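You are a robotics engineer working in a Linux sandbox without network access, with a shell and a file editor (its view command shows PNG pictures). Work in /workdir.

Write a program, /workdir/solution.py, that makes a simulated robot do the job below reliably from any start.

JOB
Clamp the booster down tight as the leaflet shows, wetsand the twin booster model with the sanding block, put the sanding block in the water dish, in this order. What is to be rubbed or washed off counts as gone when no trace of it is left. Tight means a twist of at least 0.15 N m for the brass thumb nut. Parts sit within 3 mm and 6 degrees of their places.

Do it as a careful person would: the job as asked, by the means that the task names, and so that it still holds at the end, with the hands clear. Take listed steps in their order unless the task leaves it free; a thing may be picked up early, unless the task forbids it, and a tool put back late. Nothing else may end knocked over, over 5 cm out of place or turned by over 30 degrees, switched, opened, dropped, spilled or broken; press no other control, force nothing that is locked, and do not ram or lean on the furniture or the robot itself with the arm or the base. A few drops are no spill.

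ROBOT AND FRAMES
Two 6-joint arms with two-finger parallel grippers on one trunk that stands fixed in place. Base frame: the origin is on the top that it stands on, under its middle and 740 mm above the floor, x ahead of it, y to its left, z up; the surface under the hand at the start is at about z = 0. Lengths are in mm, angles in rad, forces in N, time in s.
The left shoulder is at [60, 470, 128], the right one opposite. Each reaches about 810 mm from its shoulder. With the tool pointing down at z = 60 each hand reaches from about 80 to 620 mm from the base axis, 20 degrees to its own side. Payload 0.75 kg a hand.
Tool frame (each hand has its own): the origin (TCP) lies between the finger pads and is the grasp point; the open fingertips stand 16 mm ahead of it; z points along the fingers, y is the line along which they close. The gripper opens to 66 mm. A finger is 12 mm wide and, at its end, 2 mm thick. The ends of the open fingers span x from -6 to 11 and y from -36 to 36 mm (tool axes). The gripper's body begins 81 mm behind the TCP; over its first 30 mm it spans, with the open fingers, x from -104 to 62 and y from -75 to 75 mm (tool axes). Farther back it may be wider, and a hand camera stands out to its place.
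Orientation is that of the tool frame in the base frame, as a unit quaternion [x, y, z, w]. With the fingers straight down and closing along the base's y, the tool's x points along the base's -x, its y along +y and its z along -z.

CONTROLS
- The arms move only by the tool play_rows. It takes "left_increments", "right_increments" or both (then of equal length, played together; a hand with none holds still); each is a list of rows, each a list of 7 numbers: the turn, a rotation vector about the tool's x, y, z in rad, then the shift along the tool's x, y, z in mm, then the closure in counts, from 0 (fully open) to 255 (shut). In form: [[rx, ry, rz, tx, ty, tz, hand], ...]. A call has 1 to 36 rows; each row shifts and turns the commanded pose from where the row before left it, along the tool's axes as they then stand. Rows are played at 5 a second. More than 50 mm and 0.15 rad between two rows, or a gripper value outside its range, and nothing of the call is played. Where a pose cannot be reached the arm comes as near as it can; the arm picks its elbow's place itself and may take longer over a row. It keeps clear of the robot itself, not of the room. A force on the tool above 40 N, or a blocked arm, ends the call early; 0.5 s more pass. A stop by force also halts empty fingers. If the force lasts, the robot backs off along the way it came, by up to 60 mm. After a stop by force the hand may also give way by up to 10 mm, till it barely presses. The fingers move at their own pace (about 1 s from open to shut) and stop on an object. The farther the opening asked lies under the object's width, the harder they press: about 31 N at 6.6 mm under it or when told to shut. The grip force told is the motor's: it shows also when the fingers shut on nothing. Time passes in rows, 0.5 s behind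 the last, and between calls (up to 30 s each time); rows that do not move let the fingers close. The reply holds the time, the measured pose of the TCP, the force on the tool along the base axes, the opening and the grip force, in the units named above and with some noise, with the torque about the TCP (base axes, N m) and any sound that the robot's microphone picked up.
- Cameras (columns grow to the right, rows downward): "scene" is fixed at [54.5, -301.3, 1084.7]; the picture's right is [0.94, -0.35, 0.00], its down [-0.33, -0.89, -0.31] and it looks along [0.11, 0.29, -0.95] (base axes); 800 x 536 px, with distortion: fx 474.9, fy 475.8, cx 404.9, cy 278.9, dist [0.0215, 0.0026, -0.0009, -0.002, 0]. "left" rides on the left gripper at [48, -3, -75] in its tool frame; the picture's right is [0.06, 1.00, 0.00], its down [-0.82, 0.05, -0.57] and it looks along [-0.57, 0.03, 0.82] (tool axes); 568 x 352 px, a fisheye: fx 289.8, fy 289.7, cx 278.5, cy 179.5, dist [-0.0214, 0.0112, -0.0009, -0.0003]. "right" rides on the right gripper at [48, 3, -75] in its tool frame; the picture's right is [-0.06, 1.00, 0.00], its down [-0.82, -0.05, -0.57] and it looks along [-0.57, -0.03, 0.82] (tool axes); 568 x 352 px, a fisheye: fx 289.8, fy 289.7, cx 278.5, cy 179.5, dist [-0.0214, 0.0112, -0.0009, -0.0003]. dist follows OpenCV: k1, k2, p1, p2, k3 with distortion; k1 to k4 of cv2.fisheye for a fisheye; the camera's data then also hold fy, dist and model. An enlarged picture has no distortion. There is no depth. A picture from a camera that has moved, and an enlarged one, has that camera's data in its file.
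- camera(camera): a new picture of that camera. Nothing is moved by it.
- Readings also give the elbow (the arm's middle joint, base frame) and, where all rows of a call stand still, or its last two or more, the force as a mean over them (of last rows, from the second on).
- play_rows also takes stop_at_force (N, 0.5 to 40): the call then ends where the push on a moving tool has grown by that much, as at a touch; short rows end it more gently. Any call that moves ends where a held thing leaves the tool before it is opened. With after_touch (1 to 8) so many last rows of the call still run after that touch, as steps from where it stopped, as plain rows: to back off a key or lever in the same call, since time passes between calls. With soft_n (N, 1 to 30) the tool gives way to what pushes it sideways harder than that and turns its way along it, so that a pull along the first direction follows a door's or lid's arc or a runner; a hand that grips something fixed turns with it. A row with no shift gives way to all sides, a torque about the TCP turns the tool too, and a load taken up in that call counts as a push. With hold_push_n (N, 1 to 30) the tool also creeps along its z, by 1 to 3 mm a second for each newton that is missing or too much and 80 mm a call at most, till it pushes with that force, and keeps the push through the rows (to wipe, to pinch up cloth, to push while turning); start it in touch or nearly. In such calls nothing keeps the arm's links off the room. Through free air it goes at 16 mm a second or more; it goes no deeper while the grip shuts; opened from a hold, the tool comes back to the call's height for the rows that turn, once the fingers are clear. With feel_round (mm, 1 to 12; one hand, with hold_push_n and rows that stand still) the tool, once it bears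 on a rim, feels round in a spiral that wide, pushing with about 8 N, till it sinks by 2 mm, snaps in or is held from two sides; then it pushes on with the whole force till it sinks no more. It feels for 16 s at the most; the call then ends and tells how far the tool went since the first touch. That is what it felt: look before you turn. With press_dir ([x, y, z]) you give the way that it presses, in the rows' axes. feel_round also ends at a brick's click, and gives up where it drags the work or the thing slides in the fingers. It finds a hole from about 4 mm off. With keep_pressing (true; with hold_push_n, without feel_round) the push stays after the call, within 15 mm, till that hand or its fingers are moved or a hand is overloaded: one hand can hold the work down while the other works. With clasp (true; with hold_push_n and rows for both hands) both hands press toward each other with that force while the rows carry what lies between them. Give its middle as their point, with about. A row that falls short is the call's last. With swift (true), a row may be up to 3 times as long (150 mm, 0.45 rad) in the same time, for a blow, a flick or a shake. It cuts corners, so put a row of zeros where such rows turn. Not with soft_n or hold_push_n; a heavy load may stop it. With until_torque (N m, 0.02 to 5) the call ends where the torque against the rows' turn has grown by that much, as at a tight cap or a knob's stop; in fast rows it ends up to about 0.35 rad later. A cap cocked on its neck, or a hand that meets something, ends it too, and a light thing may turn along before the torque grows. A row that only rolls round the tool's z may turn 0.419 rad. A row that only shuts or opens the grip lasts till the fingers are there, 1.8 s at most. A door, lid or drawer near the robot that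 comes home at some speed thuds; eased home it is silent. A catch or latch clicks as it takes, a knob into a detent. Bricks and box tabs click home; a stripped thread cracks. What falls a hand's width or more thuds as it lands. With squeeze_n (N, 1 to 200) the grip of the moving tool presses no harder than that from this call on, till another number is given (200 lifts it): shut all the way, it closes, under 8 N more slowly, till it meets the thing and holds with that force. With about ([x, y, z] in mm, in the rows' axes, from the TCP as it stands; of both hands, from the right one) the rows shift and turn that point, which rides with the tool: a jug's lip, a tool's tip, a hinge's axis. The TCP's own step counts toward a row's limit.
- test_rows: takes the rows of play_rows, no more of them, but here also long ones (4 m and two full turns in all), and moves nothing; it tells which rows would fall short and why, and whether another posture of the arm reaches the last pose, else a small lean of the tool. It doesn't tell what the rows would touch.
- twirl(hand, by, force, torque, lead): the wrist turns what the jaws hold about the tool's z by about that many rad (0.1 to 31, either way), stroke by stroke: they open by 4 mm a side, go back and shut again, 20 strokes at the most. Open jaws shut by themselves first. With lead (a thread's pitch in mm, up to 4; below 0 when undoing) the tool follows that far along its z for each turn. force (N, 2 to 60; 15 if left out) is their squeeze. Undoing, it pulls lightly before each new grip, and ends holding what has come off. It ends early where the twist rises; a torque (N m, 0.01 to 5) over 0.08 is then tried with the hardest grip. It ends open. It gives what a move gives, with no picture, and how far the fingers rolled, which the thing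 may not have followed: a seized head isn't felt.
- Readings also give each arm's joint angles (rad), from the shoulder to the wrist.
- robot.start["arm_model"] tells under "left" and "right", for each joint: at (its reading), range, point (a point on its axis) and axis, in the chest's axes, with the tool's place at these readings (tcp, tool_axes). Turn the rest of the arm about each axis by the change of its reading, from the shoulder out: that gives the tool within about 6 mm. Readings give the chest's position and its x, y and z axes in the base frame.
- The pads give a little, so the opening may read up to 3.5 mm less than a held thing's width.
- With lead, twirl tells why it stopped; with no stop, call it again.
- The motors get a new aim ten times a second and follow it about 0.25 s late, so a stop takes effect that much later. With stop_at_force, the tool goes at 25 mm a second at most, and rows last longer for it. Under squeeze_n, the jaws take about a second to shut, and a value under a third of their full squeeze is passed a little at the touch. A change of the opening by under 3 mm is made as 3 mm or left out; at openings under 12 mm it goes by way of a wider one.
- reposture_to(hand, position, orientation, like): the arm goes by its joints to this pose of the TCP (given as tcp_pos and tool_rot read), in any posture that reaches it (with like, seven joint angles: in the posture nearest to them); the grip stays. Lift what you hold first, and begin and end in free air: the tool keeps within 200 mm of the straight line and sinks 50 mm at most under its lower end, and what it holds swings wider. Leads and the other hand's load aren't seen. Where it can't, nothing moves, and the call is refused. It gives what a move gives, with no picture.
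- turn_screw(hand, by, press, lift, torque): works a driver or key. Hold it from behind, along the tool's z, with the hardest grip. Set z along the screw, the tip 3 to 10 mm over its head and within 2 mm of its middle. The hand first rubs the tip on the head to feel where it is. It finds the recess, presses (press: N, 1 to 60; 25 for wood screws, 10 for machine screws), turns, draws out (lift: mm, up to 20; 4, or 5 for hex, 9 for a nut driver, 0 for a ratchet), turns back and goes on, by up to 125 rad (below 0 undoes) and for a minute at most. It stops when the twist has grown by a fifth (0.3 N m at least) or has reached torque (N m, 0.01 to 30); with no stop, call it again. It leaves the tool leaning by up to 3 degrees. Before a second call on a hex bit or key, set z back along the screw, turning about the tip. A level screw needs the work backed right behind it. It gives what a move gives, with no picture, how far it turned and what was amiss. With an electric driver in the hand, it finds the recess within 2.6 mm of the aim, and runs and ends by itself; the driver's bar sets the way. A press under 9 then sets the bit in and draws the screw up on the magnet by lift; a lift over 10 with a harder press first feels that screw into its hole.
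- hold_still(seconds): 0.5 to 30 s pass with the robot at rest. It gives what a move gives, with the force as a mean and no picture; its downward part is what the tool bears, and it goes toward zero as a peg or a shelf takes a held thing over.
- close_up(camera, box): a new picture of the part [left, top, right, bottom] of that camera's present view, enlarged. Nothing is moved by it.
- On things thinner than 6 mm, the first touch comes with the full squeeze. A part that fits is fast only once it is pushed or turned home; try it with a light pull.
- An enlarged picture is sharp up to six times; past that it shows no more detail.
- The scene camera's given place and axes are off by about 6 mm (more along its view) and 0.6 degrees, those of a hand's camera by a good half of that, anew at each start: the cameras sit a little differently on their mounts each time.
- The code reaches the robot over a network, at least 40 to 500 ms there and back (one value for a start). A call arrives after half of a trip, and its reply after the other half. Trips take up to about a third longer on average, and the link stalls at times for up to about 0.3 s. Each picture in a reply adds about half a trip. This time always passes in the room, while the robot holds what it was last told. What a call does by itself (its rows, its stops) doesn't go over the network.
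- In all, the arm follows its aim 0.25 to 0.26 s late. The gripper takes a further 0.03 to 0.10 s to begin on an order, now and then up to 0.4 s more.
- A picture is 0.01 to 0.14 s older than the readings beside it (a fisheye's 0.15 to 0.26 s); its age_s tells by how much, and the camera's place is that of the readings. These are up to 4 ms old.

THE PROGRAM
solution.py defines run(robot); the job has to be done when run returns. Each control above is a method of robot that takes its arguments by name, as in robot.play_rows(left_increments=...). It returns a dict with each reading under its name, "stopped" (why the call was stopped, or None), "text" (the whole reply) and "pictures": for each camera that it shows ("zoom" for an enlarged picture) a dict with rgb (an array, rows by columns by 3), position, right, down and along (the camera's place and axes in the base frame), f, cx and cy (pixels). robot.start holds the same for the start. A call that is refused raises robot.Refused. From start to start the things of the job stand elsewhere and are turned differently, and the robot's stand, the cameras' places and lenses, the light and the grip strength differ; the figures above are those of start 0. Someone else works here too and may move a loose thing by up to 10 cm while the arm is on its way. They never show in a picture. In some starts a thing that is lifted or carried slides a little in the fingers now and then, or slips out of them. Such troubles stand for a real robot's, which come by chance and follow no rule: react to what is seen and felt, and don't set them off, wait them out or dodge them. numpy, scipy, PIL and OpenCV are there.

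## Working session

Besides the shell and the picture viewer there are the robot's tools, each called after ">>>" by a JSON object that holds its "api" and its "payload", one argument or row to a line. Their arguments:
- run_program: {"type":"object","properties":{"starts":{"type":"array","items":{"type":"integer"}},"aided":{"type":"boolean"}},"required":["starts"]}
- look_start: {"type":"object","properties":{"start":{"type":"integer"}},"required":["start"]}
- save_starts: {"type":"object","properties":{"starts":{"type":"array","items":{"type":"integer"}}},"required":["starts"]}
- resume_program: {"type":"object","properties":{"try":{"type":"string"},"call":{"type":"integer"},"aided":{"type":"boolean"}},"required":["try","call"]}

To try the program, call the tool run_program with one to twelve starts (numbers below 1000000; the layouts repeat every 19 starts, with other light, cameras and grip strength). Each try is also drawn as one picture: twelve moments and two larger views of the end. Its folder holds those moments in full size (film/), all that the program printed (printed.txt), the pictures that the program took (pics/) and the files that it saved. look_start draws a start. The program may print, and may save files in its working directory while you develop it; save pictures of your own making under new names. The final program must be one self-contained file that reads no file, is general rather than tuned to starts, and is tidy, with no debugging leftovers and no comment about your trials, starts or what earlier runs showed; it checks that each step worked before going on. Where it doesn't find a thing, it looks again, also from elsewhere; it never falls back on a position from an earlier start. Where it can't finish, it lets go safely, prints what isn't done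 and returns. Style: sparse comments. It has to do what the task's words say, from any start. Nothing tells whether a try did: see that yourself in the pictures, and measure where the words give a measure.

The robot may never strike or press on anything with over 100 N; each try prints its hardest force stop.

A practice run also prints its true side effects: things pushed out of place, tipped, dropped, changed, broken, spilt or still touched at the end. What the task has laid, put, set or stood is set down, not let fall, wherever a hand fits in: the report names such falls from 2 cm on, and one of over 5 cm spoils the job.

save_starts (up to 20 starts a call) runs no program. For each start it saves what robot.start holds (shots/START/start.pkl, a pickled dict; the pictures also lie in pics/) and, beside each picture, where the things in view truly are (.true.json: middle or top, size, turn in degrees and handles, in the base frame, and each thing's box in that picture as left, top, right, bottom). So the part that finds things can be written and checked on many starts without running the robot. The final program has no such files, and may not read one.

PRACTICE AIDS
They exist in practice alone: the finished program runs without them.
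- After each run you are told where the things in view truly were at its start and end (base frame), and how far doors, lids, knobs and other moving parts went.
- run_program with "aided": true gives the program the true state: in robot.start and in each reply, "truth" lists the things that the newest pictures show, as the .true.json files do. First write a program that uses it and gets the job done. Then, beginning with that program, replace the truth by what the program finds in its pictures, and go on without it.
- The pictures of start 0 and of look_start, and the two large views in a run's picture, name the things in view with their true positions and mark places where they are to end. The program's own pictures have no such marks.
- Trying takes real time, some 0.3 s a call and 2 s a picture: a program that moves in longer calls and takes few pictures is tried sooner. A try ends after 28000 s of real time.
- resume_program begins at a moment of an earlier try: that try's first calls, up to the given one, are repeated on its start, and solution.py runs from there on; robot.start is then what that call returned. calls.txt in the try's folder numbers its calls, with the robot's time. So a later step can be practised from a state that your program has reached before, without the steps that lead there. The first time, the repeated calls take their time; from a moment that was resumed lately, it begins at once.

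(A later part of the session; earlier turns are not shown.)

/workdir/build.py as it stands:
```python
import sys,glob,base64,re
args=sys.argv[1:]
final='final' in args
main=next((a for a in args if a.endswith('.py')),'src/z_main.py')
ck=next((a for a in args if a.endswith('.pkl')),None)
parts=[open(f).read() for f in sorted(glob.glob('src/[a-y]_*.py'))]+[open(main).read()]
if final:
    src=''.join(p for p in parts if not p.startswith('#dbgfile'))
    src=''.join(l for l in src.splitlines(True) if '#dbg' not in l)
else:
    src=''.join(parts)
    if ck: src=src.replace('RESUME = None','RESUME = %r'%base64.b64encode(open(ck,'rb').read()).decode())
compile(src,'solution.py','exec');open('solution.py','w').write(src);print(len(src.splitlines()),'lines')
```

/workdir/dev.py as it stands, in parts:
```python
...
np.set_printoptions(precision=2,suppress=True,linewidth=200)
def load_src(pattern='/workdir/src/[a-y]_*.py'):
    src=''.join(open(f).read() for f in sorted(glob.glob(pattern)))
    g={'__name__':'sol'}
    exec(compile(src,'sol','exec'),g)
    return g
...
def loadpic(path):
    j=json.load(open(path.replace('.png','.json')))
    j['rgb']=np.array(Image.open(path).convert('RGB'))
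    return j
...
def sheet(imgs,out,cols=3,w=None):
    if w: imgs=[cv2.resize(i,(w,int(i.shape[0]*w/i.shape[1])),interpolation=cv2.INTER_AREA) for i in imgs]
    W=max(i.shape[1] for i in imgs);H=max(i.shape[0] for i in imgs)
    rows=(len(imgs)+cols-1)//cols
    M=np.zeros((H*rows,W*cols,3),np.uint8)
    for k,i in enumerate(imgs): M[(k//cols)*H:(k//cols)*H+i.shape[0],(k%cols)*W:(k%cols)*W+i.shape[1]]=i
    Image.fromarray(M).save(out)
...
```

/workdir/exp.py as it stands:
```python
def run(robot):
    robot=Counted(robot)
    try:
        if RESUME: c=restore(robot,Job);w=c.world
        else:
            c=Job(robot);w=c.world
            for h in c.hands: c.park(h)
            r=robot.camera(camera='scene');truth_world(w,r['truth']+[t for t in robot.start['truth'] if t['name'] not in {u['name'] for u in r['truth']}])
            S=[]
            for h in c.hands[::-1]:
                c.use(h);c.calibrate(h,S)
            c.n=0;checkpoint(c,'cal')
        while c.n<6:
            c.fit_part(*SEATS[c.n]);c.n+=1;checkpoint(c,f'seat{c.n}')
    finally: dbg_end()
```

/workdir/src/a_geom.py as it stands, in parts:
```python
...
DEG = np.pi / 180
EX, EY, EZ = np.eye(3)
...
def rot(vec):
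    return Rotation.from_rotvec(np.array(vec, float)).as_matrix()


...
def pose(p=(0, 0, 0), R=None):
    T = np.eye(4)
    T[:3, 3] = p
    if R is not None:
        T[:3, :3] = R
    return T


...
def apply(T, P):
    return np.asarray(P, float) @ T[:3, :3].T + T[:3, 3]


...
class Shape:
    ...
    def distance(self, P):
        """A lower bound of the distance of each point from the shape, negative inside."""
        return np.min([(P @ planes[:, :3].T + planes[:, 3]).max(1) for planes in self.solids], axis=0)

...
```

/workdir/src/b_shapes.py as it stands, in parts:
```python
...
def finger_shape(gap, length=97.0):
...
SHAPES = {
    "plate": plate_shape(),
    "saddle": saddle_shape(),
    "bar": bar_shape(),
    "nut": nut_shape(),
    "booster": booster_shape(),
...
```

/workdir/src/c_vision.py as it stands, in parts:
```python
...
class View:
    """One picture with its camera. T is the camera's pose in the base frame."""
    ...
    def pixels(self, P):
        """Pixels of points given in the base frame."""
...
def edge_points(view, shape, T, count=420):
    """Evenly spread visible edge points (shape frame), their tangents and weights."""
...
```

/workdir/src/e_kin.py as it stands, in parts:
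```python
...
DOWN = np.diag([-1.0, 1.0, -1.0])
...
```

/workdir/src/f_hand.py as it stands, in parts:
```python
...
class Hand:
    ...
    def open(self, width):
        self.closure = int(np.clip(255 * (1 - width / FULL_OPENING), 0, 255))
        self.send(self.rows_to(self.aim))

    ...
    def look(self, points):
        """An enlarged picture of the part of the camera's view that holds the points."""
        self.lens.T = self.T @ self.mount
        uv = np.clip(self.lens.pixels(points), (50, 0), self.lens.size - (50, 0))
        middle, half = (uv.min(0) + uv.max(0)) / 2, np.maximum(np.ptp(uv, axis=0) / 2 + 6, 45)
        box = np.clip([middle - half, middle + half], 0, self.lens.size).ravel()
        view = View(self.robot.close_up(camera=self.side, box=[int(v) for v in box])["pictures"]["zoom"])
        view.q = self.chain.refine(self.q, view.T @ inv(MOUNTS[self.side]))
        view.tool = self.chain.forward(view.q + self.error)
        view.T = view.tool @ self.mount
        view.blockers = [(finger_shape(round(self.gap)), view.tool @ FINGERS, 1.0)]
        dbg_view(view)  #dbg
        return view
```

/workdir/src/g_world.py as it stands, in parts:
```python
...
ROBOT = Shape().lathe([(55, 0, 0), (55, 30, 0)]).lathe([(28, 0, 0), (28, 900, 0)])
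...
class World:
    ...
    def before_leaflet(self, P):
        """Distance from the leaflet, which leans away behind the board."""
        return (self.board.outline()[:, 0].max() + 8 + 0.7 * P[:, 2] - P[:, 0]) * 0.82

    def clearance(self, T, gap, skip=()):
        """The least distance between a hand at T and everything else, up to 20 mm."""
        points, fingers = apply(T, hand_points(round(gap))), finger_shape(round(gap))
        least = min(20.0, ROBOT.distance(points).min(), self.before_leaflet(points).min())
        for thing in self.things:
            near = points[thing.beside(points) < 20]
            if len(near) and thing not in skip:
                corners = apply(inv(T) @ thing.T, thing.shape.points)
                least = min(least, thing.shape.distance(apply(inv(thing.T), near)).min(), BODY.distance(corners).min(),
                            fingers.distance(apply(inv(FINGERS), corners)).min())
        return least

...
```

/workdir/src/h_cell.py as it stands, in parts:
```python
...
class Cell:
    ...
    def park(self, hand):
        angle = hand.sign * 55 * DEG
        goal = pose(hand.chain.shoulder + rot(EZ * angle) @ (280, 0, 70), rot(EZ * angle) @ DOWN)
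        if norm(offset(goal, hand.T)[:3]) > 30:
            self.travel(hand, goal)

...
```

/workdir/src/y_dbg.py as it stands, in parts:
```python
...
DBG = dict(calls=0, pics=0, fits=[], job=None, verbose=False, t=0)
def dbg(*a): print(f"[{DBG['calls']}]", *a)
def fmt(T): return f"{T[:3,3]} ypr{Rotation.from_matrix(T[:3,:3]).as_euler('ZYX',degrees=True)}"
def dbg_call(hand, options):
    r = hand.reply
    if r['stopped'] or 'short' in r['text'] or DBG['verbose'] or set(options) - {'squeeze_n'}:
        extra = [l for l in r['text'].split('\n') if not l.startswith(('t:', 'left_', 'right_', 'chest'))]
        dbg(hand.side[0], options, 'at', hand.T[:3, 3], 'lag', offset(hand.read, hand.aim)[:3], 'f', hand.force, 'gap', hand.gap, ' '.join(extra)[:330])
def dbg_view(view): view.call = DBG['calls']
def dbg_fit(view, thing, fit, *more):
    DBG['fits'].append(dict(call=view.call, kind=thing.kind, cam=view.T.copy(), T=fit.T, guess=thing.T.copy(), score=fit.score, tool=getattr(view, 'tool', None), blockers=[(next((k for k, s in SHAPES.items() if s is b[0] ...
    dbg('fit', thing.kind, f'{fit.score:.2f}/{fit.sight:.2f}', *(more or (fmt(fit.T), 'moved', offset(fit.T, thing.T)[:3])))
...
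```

>>> {"api": "run_program", "payload": {
  "starts": [1],
  "aided": true
}}

```text
start 1: the program crashed; ended at 116 s after 61 calls; force stops 1, the hardest at 42 N; side effects: none; picture: runs/015_start1/film.png
truly, at the start (base frame, mm): cradle plate middle [275.0, -152.0, 51.0], turned 1.0 degrees; twin booster model middle [425.0, 200.0, 24.0], turned -90.0 degrees; blue saddle middle [242.0, 98.0, 19.0], turned -47.0 degrees; blue saddle middle [265.0, 174.0, 19.0], turned -89.0 degrees; blue saddle middle [272.0, 239.0, 19.0], turned -153.0 degrees; orange clamp bar middle [155.0, 215.0, 11.0], turned -32.0 degrees; orange clamp bar middle [243.0, 351.0, 15.0], turned 36.0 degrees; brass thumb nut middle [487.0, 4.0, 16.0], turned -114.0 degrees; brass thumb nut middle [425.0, -386.0, 16.0], turned -151.0 degrees; sanding block middle [120.0, -261.0, 12.0], turned 139.0 degrees; wet dish top [260.0, -376.0, 13.0], turned -22.0 degrees; sanding board middle [360.0, -50.0, 4.0], turned -90.0 degrees; water dish middle [260.0, -376.0, 24.0], turned -22.0 degrees; cradle leaflet middle [635.0, -50.0, 133.0], turned -90.0 degrees
truly, at the end (base frame, mm): cradle plate middle [275.0, -152.0, 51.0], turned 1.0 degrees; twin booster model middle [425.0, 200.0, 24.0], turned -90.0 degrees; blue saddle middle [242.0, 98.0, 19.0], turned -47.0 degrees; blue saddle middle [265.0, 174.0, 19.0], turned -89.0 degrees; blue saddle middle [272.0, 239.0, 19.0], turned -153.0 degrees; orange clamp bar middle [155.0, 215.0, 11.0], turned -32.0 degrees; orange clamp bar middle [243.0, 351.0, 15.0], turned 36.0 degrees; brass thumb nut middle [487.0, 4.0, 16.0], turned -114.0 degrees; brass thumb nut middle [425.0, -386.0, 16.0], turned -151.0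 degrees; sanding block middle [120.0, -261.0, 12.0], turned 139.0 degrees; wet dish top [260.0, -376.0, 13.0], turned -22.0 degrees; folded blue t-shirt middle [387.0, 540.0, 31.0], turned -89.0 degrees; folded blue t-shirt middle [397.0, 544.0, 10.0], turned -91.0 degrees; water dish middle [260.0, -376.0, 24.0], turned -22.0 degrees; blue club t-shirt middle [468.0, 940.0, 2.0], its own corners (two of the hem, then the upper outer ends) [[237.0, 1107.0, 2.0], [237.0, 774.0, 2.0], [583.0, 688.0, 3.0], [583.0, 1192.0, 3.0]], the middle of its top edge [671.0, 940.0, 2.0], 100% lying open
2]
[38] adjust [-0.6 -0.3  0.1  2.4 -0.1 -3.1] plate [ 273.8 -149.1    7.1] ypr[ 0.9 -0.6  0.3] rms 0.92
[42] fit plate 0.75/0.61 [ 270.6 -150.3    8.7] ypr[ 1.  -0.2  0.3] moved [-3.2 -1.2  1.5]
[42] adjust [-0.7 -0.3  0.1  2.3 -0.1 -3.2] plate [ 274.7 -150.     7.3] ypr[ 0.9 -0.7  0.3] rms 0.9
[46] fit plate 0.72/0.60 [ 273.3 -151.7    8.2] ypr[ 0.6 -0.3 -0.4] moved [-1.3 -1.7  0.9]
[46] adjust [-0.7 -0.3  0.1  2.3 -0.1 -3.1] plate [ 274.7 -149.9    7.3] ypr[ 0.9 -0.8  0.3] rms 0.9
[50] fit plate 0.65/0.69 [ 278.  -151.2    6.3] ypr[ 0.8 -0.9  0. ] moved [ 3.3 -1.3 -1. ]
[50] adjust [-0.9 -0.2  0.1  2.2  0.  -3.2] plate [ 276.3 -151.5    7.1] ypr[ 0.7 -0.8  0.1] rms 0.99
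[54] fit plate 0.63/0.76 [ 276.1 -151.1    9.4] ypr[ 0.6 -0.7  0.1] moved [-0.2  0.4  2.3]
[54] adjust [-1.  -0.2  0.   2.1  0.1 -3.2] plate [ 276.7 -152.1    6.9] ypr[ 0.6 -0.8 -0. ] rms 0.96
[54] tips [[1.3, 0.2, -2.7], [1.2, 0.3, -2.6], [1.3, 0.3, -2.7], [1.2, 0.3, -2.7], [1.3, 0.3, -2.7]]
[54] CHECKPOINT cal t 99.0 cpu 6
[54] direct saddle right 10 4.181587054412139
[61] r {} at [ 228.8 -692.7  204.2] lag [ -37.4 -785.9  126.2] f [1.2, 1.3, 0.5] gap 29.9 right joints allow a turn about the tool's z of: [2.967, -2.967] stops so far: 1, the hardest at 42 N stopped in row 3 (right hand): the force on the tool passed its limit at 42 N (the readings are from after the stop); the commanded pose is now the measured one
[61] END t 116.0 cpu 7
Traceback (most recent call last):
  File "solution.py", line 1210, in run
    c.fit_part(*SEATS[c.n]);c.n+=1;checkpoint(c,f'seat{c.n}')
    ~~~~~~~~~~^^^^^^^^^^^^^
  File "solution.py", line 1129, in fit_part
    hand, i = self.fetch(thing, [self.world.plate.T @ s for s in seats], entry + 16 - seat[2, 3], 2.5)
              ~~~~~~~~~~^^^^^^^^^^^^^^^^^^^^^^^^^^^^^^^^^^^^^^^^^^^^^^^^^^^^^^^^^^^^^^^^^^^^^^^^^^^^^^
  File "solution.py", line 1080, in fetch
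    if self.pick(hand, thing, grasp):
       ~~~~~~~~~^^^^^^^^^^^^^^^^^^^^
  File "solution.py", line 1028, in pick
    self.travel(hand, hand.lifted(thing.T @ grasp.T, 55))
    ~~~~~~~~~~~^^^^^^^^^^^^^^^^^^^^^^^^^^^^^^^^^^^^^^^^^^
  File "solution.py", line 863, in travel
    raise Mishap(f"the {hand.side} arm was stopped on its way")
<run_path>.Mishap: the right arm was stopped on its way
```

View /workdir/runs/015_start1/film.png

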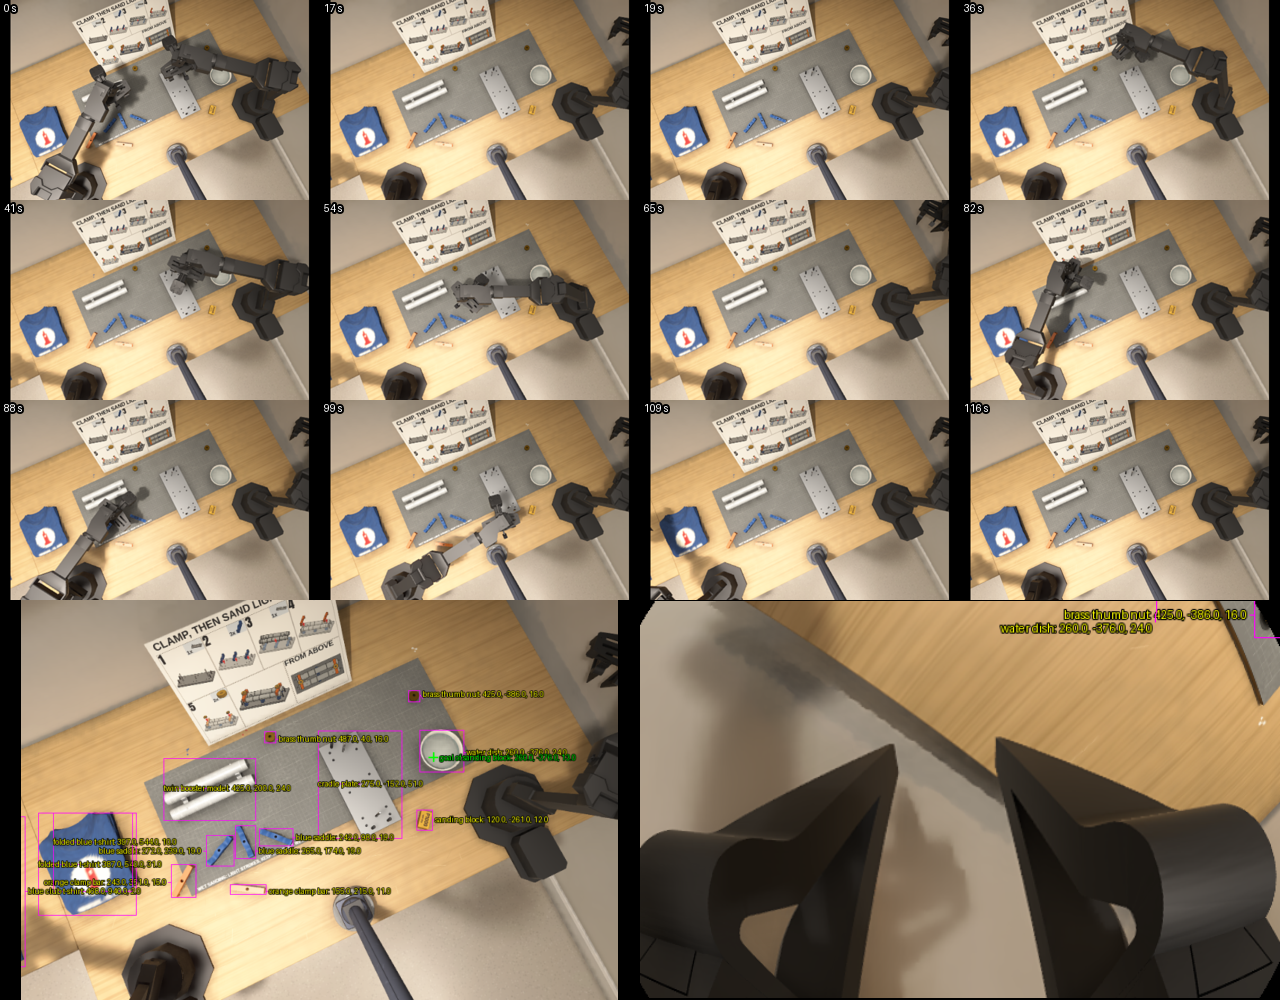

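```bash
cd /workdir; tail -8 runs/015_start1/calls.txt; head -16 runs/015_start1/printed.txt | cut -c1-170
```

```text
54 99.1 s close_up
55 101.2 s play_rows
56 109.0 s play_rows
57 112.0 s play_rows
58 112.9 s play_rows
59 114.1 s play_rows
60 115.0 s play_rows
61 116.0 s play_rows
[13] fit plate 0.78/0.87 [ 280.  -157.9   10.2] ypr[-1.  -2.1 -1.2] moved [ 5.  -5.9  3.2]
[13] adjust [-0.  -0.2 -0.1  2.2  0.3 -1.6] plate [ 270.7 -149.9    7.9] ypr[ 0.  -0.2 -0.1] rms 0.05
[17] fit plate 0.83/0.95 [ 269.1 -143.2    7.2] ypr[ 0.  -0.6  0.4] moved [-1.7  6.7 -0.7]
[17] adjust [-0.1 -0.1 -0.2  2.7  0.3 -3.3] plate [ 268.9 -146.7    7.7] ypr[ 1.5 -0.2  0.5] rms 0.68
[21] fit plate 0.86/0.84 [ 268.7 -146.3    6.7] ypr[ 1.6 -0.4  0.3] moved [-0.2  0.4 -1. ]
[21] adjust [-0.  -0.  -0.3  2.7  0.3 -3.2] plate [ 268.7 -145.8    7.7] ypr[ 1.5 -0.3  0.5] rms 0.67
[25] fit plate 0.77/0.63 [ 270.2 -143.6    8.6] ypr[ 1.6 -0.3  0. ] moved [1.5 2.2 0.9]
[25] adjust [ 0.  -0.3  0.   2.3  0.1 -3.1] plate [ 269.7 -147.4    7.5] ypr[ 1.6 -0.6  0.2] rms 1.0
[29] fit plate 0.64/0.61 [ 270.6 -149.2    8.2] ypr[ 1.7 -0.8  0.1] moved [ 0.8 -1.8  0.7]
[29] adjust [ 0.  -0.3  0.1  2.4 -0.1 -3.1] plate [ 270.3 -146.7    7.4] ypr[ 1.6 -0.7  0.4] rms 0.98
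[29] tips [[4.3, -2.2, -3.1], [4.2, -2.2, -3.1], [4.2, -2.3, -3.1], [4.2, -2.2, -3.2], [4.2, -2.2, -3.1]]
[38] fit plate 0.69/0.64 [ 256.6 -156.8   10.6] ypr[-3.7  0.9 -1.1] moved [-13.7 -10.1   3.2]
[38] adjust [-0.6 -0.3  0.1  2.4 -0.1 -3.1] plate [ 273.8 -149.1    7.1] ypr[ 0.9 -0.6  0.3] rms 0.92
[42] fit plate 0.75/0.61 [ 270.6 -150.3    8.7] ypr[ 1.  -0.2  0.3] moved [-3.2 -1.2  1.5]
[42] adjust [-0.7 -0.3  0.1  2.3 -0.1 -3.2] plate [ 274.7 -150.     7.3] ypr[ 0.9 -0.7  0.3] rms 0.9
[46] fit plate 0.72/0.60 [ 273.3 -151.7    8.2] ypr[ 0.6 -0.3 -0.4] moved [-1.3 -1.7  0.9]
```

```bash
cd /workdir; cat > t9.py <<'E'
from dev import *
ims=[]
for s in (5,10,16,19,38,39):
    v=View(loadpic(f'shots/{s}/pics/000_scene.png'));im=v.rgb.copy()
    for y in (-600,-700,-800):
        P=np.array([(x,y,0) for x in range(-50,800,10)])
        for u in v.pixels(P).astype(int): cv2.circle(im,tuple(map(int,u)),1,(255,0,0),-1)
    for x in (700,800):
        for u in v.pixels([(x,y,0) for y in range(-800,800,10)]).astype(int): cv2.circle(im,tuple(map(int,u)),1,(0,0,255),-1)
    ims.append(im)
sheet(ims,'v/m.png',3,600)
E
python t9.py
```

```text
(no output)
```

View /workdir/v/m.png

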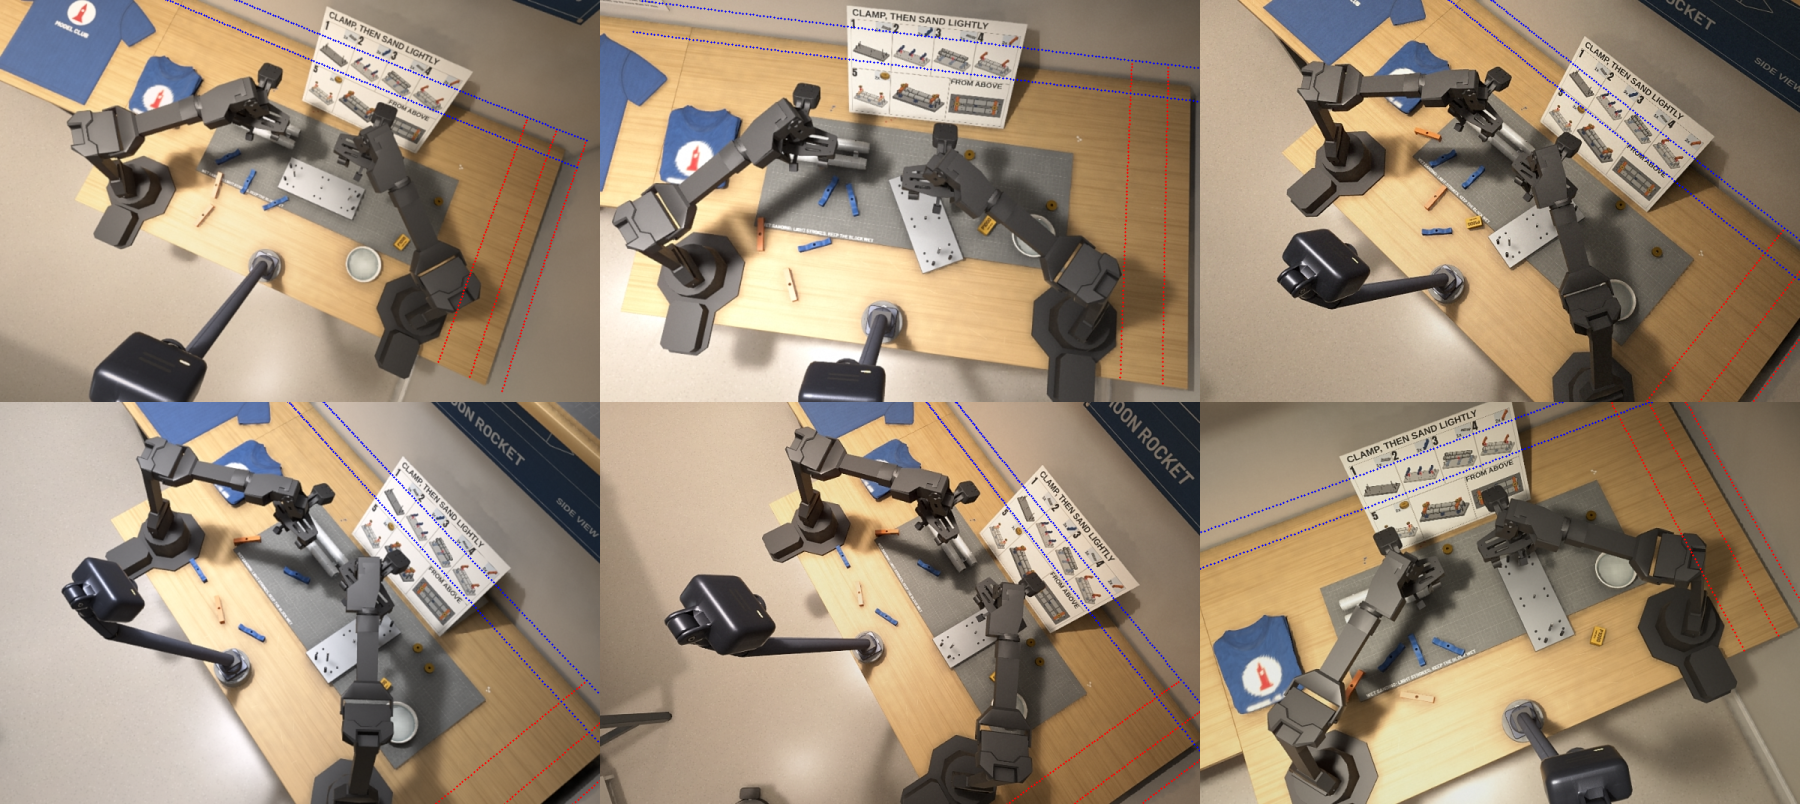

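```bash
cd /workdir; python - <<'E'
s=open('src/h_cell.py').read()
s=s.replace('''        angle = hand.sign * 55 * DEG
        goal = pose(hand.chain.shoulder + rot(EZ * angle) @ (280, 0, 70), rot(EZ * angle) @ DOWN)
''','''        goal = pose(hand.chain.shoulder + (230, 0, 70), DOWN)
''')
open('src/h_cell.py','w').write(s)
s=open('src/g_world.py').read()
s=s.replace("least = min(20.0, ROBOT.distance(points).min(), self.before_leaflet(points).min())","least = min(20.0, ROBOT.distance(points).min(), self.before_leaflet(points).min(), 630 - np.abs(points[:, 1]).max())")
open('src/g_world.py','w').write(s)
s=open('src/y_dbg.py').read()
s=s.replace("if not l.startswith(('t:', 'left_', 'right_', 'chest'))]","if not l.startswith(('t:', 'left_', 'right_', 'chest', 'stops so')) and 'joints allow' not in l]")
s=s.replace("def dbg(*a): print(f\"[{DBG['calls']}]\", *a)","def dbg(*a): print(f\"[{DBG['calls']}]\", *a, file=LOGFILE, flush=True)\nLOGFILE = open('log.txt', 'w')")
open('src/y_dbg.py','w').write(s)
s=open('dev.py').read()
s=s.replace("pattern='/workdir/src/[a-y]_*.py'):\n    src=''.join(open(f).read() for f in sorted(glob.glob(pattern)))","pattern='/workdir/src/[a-y]_*.py'):\n    src=''.join(open(f).read() for f in sorted(glob.glob(pattern))).replace(\"open('log.txt', 'w')\",\"__import__('sys').stdout\")")
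open('dev.py','w').write(s)
E
python build.py exp.py
```

```text
1211 lines
```

>>> {"api": "run_program", "payload": {
  "starts": [1],
  "aided": true
}}

```text
start 1: the program crashed; ended at 289 s after 179 calls; force stops 0; side effects: cr saddle1 is still touched; picture: runs/016_start1/film.png
truly, at the start (base frame, mm): cradle plate middle [275.0, -152.0, 51.0], turned 1.0 degrees; twin booster model middle [425.0, 200.0, 24.0], turned -90.0 degrees; blue saddle middle [242.0, 98.0, 19.0], turned -47.0 degrees; blue saddle middle [265.0, 174.0, 19.0], turned -89.0 degrees; blue saddle middle [272.0, 239.0, 19.0], turned -153.0 degrees; orange clamp bar middle [155.0, 215.0, 11.0], turned -32.0 degrees; orange clamp bar middle [243.0, 351.0, 15.0], turned 36.0 degrees; brass thumb nut middle [487.0, 4.0, 16.0], turned -114.0 degrees; brass thumb nut middle [425.0, -386.0, 16.0], turned -151.0 degrees; sanding block middle [120.0, -261.0, 12.0], turned 139.0 degrees; wet dish top [260.0, -376.0, 13.0], turned -22.0 degrees; sanding board middle [360.0, -50.0, 4.0], turned -90.0 degrees; water dish middle [260.0, -376.0, 24.0], turned -22.0 degrees; cradle leaflet middle [635.0, -50.0, 133.0], turned -90.0 degrees
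truly, at the end (base frame, mm): cradle plate middle [275.0, -153.0, 51.0], turned 1.0 degrees; twin booster model middle [425.0, 200.0, 24.0], turned -90.0 degrees; blue saddle middle [275.0, -153.0, 33.0], turned -179.0 degrees; blue saddle middle [178.0, -155.0, 96.0], turned -7.0 degrees; blue saddle middle [272.0, 239.0, 19.0], turned -153.0 degrees; orange clamp bar middle [155.0, 215.0, 11.0], turned -32.0 degrees; orange clamp bar middle [243.0, 351.0, 15.0], turned 36.0 degrees; brass thumb nut middle [487.0, 4.0, 16.0], turned -114.0 degrees; brass thumb nut middle [425.0, -386.0, 16.0], turned -151.0 degrees; sanding block middle [120.0, -261.0, 12.0], turned 139.0 degrees; wet dish top [260.0, -376.0, 13.0], turned -22.0 degrees; folded blue t-shirt middle [387.0, 540.0, 31.0], turned -89.0 degrees; folded blue t-shirt middle [397.0, 544.0, 10.0], turned -91.0 degrees; sanding board middle [360.0, -50.0, 4.0], turned -90.0 degrees; water dish middle [260.0, -376.0, 24.0], turned -22.0 degrees
Traceback (most recent call last):
  File "solution.py", line 1210, in run
    c.fit_part(*SEATS[c.n]);c.n+=1;checkpoint(c,f'seat{c.n}')
    ~~~~~~~~~~^^^^^^^^^^^^^
  File "solution.py", line 1140, in fit_part
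    self.observe(hand, thing)
    ~~~~~~~~~~~~^^^^^^^^^^^^^
  File "solution.py", line 898, in observe
    raise Mishap(f"the {thing.kind} is not where it was seen")
<run_path>.Mishap: the saddle is not where it was seen
```

```bash
cd /workdir; sed -n '/CHECKPOINT cal/,$p' runs/016_start1/log.txt | cut -c1-330
```

```text
[52] CHECKPOINT cal t 83.6 cpu 7
[52] direct saddle right 10 4.183096669984567
[60] fit saddle 0.91/1.00 [244.9  98.2   9.7] ypr[-46.7   0.4   0.4] moved [2.9 0.2 1.2]
[62] fit saddle 0.89/1.00 [244.8  98.2   9.8] ypr[-46.7   0.5   0.4] moved [-0.2  0.1  0. ]
[69] settle 5 [-0.3  0.8 -0.3  0.2 -0.  -0.1]
[70] r {'stop_at_force': 12} at [240.   95.4  34.4] lag [-1.2 -1.4 -4.8] f [0.1, 2.3, 2.8] gap 29.9 
[73] settle 1 [ 1.6 -0.1  0.  -0.1  0.1  0. ]
[75] shut 13.5 32.4 [ 1.3  0.  -0. ]
[78] fit saddle 0.85/0.82 hold [-0.8 -0.1 -0.3  0.2  0.1 -0.2]
[82] fit saddle 0.87/0.82 hold [-0.8  0.  -0.3 -0.1  0.1 -0.2]
[82] fit plate 0.85/0.18 [ 277.1 -151.8    7.4] ypr[ 0.4 -0.3  0.3] moved [0.6 0.5 0.5]
[84] fit saddle 0.89/0.83 hold [-0.8  0.  -0.3 -0.1  0.1 -0.2]
[84] fit plate 0.86/0.19 [ 277.2 -151.8    7. ] ypr[ 0.6 -1.   0.4] moved [ 0.1 -0.  -0.3]
[90] settle 5 [ 0.9 -0.5  0.5  0.  -0.5 -0.1]
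[91] r {'stop_at_force': 7} at [ 275.3 -147.8   51.5] lag [-0.6 -0.1 -2.6] f [1.6, 1.4, 1.5] gap 13.5 
[91] entered True [-0.9  0.1 -9.6] [1.6, 1.4, 1.5]
[94] settle 2 [-0.5  0.4  0.1  0.   0.2 -0.2]
[95] r {'stop_at_force': 7} at [ 275.7 -148.2   44.5] lag [-3.5  0.1 10.1] f [-0.4, -1.4, -1.5] gap 13.5 stopped in row 7 (right hand): the force on the tool changed by as much as was asked; the commanded pose now lies on the row's line, as far along as the tool got
[95] seated, above by 3.3587645936079085 [-0.4, -1.4, -1.5]
[98] fit saddle 0.86/0.93 [ 276.  -153.1   23.6] ypr[-179.5    0.3    0.4] moved [-0.  -0.9 -0.7]
[98] rests at [-1.  -1.2  2.6 -0.8  0.7 -0. ]
[98] CHECKPOINT seat1 t 148.6 cpu 8
[98] via saddle left 0 [240.  60.   8.] ypr[0. 0. 0.]
[107] fit saddle 0.84/1.00 [266.5 174.6   8.7] ypr[-89.   -0.3   0.8] moved [1.5 0.6 0.1]
[109] fit saddle 0.83/1.00 [266.4 174.8   8.6] ypr[-89.    0.1   0.7] moved [-0.1  0.3 -0.1]
[111] settle 1 [ 0.3  0.   0.3 -0.  -0.5 -0.1]
[112] l {'stop_at_force': 12} at [262.5 173.7  32.1] lag [-2.   0.  -2.3] f [0.5, -1.5, 1.4] gap 29.9 
[114] settle 1 [-0.2 -0.   0.1  0.1 -0.1 -0.5]
[116] shut 13.5 32.0 [-0.5  0.1 -0.4]
[119] fit saddle 0.77/0.85 hold [-0.4  0.3 -0.7 -0.6  0.1  0. ]
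[123] fit saddle 0.74/0.86 hold [-0.4  0.3 -0.7 -0.6  0.   0.1]
[124] settle 0 [ 0.3  0.5 -0.4  0.  -0.1 -0.1]
[125] l {'stop_at_force': 7} at [240.8  58.   28.7] lag [-2.1  0.7  7.9] f [0.3, -1.5, 2.5] gap 13.5 stopped in row 8 (left hand): the force on the tool changed by as much as was asked; the commanded pose now lies on the row's line, as far along as the tool got
[125] set down, above by 0.4034527237883445
[127] direct saddle right 0 2.483973395492203
[136] fit saddle 0.90/1.00 [242.1  59.1   9.6] ypr[-0.3  0.7 -0.1] moved [ 1.2 -1.6  1.2]
[138] fit saddle 0.87/1.00 [242.4  59.2   9.6] ypr[-0.3  0.5 -0.2] moved [0.3 0.1 0. ]
[145] settle 5 [-1.1  0.1 -1.6 -0.   0.2  0. ]
[146] r {'stop_at_force': 12} at [242.   65.   39.9] lag [-2.   0.3 -4.6] f [0.5, 1.1, 2.3] gap 29.4 
[149] settle 1 [-1.2 -1.8 -3.9 -0.2 -0.3  0.2]
[151] shut 13.3 31.8 [-1.4 -1.9 -3.6]
[154] fit saddle 0.73/0.77 hold [-2.4  0.1 -4.1 -0.4 -0.2  0.8]
[158] fit saddle 0.82/0.77 hold [-2.4  0.  -4.1 -0.2 -0.1  0.8]
[158] fit plate 0.81/0.26 [ 277.2 -151.5    5.8] ypr[ 0.5 -0.2  0.1] moved [ 0.   0.3 -1.3]
[160] fit saddle 0.84/0.77 hold [-2.4  0.  -4.1 -0.3 -0.1  0.8]
[160] fit plate 0.76/0.24 [ 277.4 -152.7    8.2] ypr[ 0.5 -0.2 -0.8] moved [ 0.2 -1.2  2.4]
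[165] settle 5 [-0.1 -0.4 -0.1  0.1 -0.2 -0. ]
[166] r {'stop_at_force': 7} at [ 181.5 -151.8  109.4] lag [-2.4 -1.1  5.3] f [-1.2, -3.2, -0.4] gap 13.3 stopped in row 8 (right hand): the force on the tool changed by as much as was asked; the commanded pose now lies on the row's line, as far along as the tool got
[166] entered False [-0.5 -0.5 -3.4] [-1.2, -3.2, -0.4]
[167] r {'hold_push_n': 6, 'feel_round': 4} at [ 183.1 -151.3   39. ] lag [  0.8   0.6 -70.5] f [-9.6, 1.1, 10.2] gap 13.3 the right tool went since the first touch: [0.5, 0.0, -5.2]
[167] felt [  1.1  -0.  -73.8] [-9.6, 1.1, 10.2]
[168] r {'stop_at_force': 12} at [ 188.4 -154.6   91. ] lag [  4.1  -7.6 -12.5] f [-5.0, 0.4, -7.3] gap 13.3 
[169] r {'stop_at_force': 12} at [ 188.5 -154.2   89.8] lag [ 9.9 -5.7  9.8] f [-0.2, -0.5, -0.8] gap 13.0 stopped in row 3 (right hand): the force on the tool changed by as much as was asked; the commanded pose now lies on the row's line, as far along as the tool got
[170] r {'stop_at_force': 12} at [ 186.8 -153.2   86.6] lag [ 8.3 -4.6 18.7] f [1.0, 3.1, -2.6] gap 13.0 stopped in row 4 (right hand): the force on the tool changed by as much as was asked; the commanded pose now lies on the row's line, as far along as the tool got
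[171] r {'stop_at_force': 12} at [ 186.5 -151.2   61.1] lag [ 8.  -2.5  5.2] f [1.7, -3.2, 3.7] gap 13.0 
[175] settle 2 [ 0.1 -0.1  0.2 -0.1 -0.3  0.2]
[176] r {'stop_at_force': 7} at [ 182.4 -152.3   43.2] lag [15.4  1.9 23.6] f [0.0, 1.2, -0.2] gap 13.0 stopped in row 4 (right hand): the force on the tool changed by as much as was asked; the commanded pose now lies on the row's line, as far along as the tool got
[176] seated, above by 4.376405062994486 [0.0, 1.2, -0.2]
[179] fit saddle 0.24/0.87 [ 189.4 -154.9   31.2] ypr[-6.6 -6.4 -0.9] moved [ 6.8 -1.5  4.9]
[179] END t 288.8 cpu 14
```

```bash
cd /workdir; cat >> dev.py <<'E'
def rundir(run): return glob.glob(f'/workdir/runs/{run}*')[0]
def fitview(run,f):
    v=View(loadpic(glob.glob(f"{rundir(run)}/pics/{f['call']:03d}_*.png")[0]));v.T=f['cam'];v.tool=f['tool']
    v.blockers=[(SHAPES[k] if k else finger_shape(f.get('gap',14)),T,1.) for k,T in f['blockers']]
    return v
def fits_of(run): return pickle.load(open(rundir(run)+'/fits.pkl','rb'))
E
cat > sf.py <<'E'
from dev import *
run=sys.argv[1];F=fits_of(run);ims=[]
for c in map(int,sys.argv[2:]):
    fs=[f for f in F if f['call']==c];im=None
    for i,f in enumerate(fs):
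        v=fitview(run,f)
        if im is None: im=v.rgb.copy()
        P,t,w=edge_points(v,SHAPES[f['kind']],f['T'],700)
        for x,y in np.round(v.pixels(apply(f['T'],P))).astype(int): im[y,x]=[(255,0,0),(0,255,0),(255,0,255)][i%3]
        cv2.putText(im,f"{c} {f['kind']} {f['score']:.2f}",(4,14+14*i),0,.45,(255,0,0),1)
    ims.append(im)
sheet(ims,'v/m.png',min(3,len(ims)))
E
sed -i "s/tool=getattr(view, 'tool', None),/tool=getattr(view, 'tool', None), gap=getattr(view, 'gap', 14),/; s/def dbg_view(view): view.call = DBG\['calls'\]/def dbg_view(view, gap=0): view.call = DBG['calls']; view.gap = round(gap)/" src/y_dbg.py; sed -i 's/dbg_view(view)  #dbg/dbg_view(view, self.gap)  #dbg/' src/f_hand.py
ls runs/016_start1/pics | head -5; python sf.py 016 62 84 98 158 160 179
```

```text
000_left.json
000_left.png
000_right.json
000_right.png
000_scene.jsonTraceback (most recent call last):
  File "/workdir/sf.py", line 6, in <module>
    v=fitview(run,f)
  File "/workdir/dev.py", line 62, in fitview
    v=View(loadpic(glob.glob(f"{rundir(run)}/pics/{f['call']:03d}_*.png")[0]));v.T=f['cam'];v.tool=f['tool']
                   ~~~~~~~~~~~~~~~~~~~~~~~~~~~~~~~~~~~~~~~~~~~~~~~~~~~~~~^^^
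IndexError: list index out of range
```

View /workdir/v/m.png

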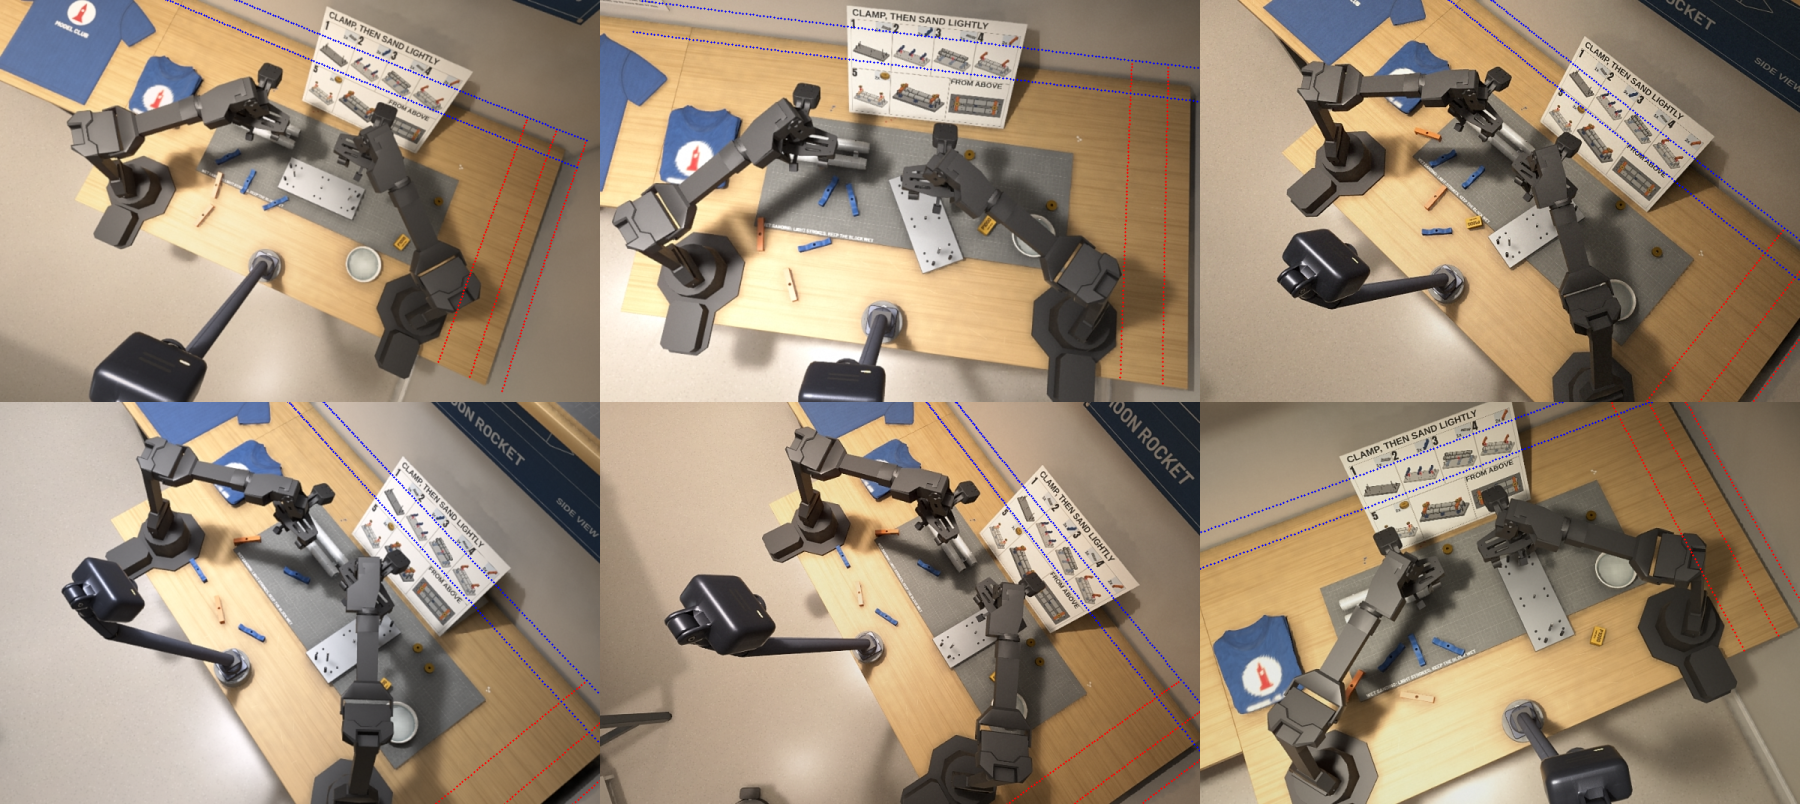

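```bash
cd /workdir; ls runs/016_start1/pics | grep png | tr '\n' ' '; grep -n close_up runs/016_start1/calls.txt | cut -d: -f2 | cut -d' ' -f1 | tr '\n' ' '; echo; python -c "
import pickle;print([f['call'] for f in pickle.load(open('runs/016_start1/fits.pkl','rb'))])"
```

```text
000_left.png 000_right.png 000_scene.png 011_scene.png 016_zoom.png 021_zoom.png 026_zoom.png 031_zoom.png 036_zoom.png 045_zoom.png 050_zoom.png 055_zoom.png 059_zoom.png 064_zoom.png 075_zoom.png 077_zoom.png 096_zoom.png 101_zoom.png 103_zoom.png 119_zoom.png 130_zoom.png 132_zoom.png 143_zoom.png 147_zoom.png 162_zoom.png 165_zoom.png 182_zoom.png 186_zoom.png 189_zoom.png 210_zoom.png 13 17 21 25 29 36 40 44 48 52 60 62 78 82 84 98 107 109 119 123 136 138 154 158 160 179 
[13, 17, 21, 25, 29, 36, 40, 44, 48, 52, 60, 62, 78, 82, 82, 84, 84, 98, 107, 109, 119, 123, 136, 138, 154, 158, 158, 160, 160, 179]
```

```bash
cd /workdir; python - <<'E'
s=open('dev.py').read()
s=s.replace('''def fitview(run,f):
    v=View(loadpic(glob.glob(f"{rundir(run)}/pics/{f['call']:03d}_*.png")[0]));''','''def zoomfile(run,call):
    calls=[int(l.split()[0]) for l in open(rundir(run)+'/calls.txt') if 'close_up' in l]
    files=sorted(glob.glob(rundir(run)+'/pics/*_zoom.png'),key=lambda p:int(os.path.basename(p).split('_')[0]))
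    return dict(zip(calls[::-1],files[::-1]))[call]
def fitview(run,f):
    v=View(loadpic(zoomfile(run,f['call'])));''')
open('dev.py','w').write(s)
E
python sf.py 016 62 84 98 158 160 179
```

```text
(no output)
```

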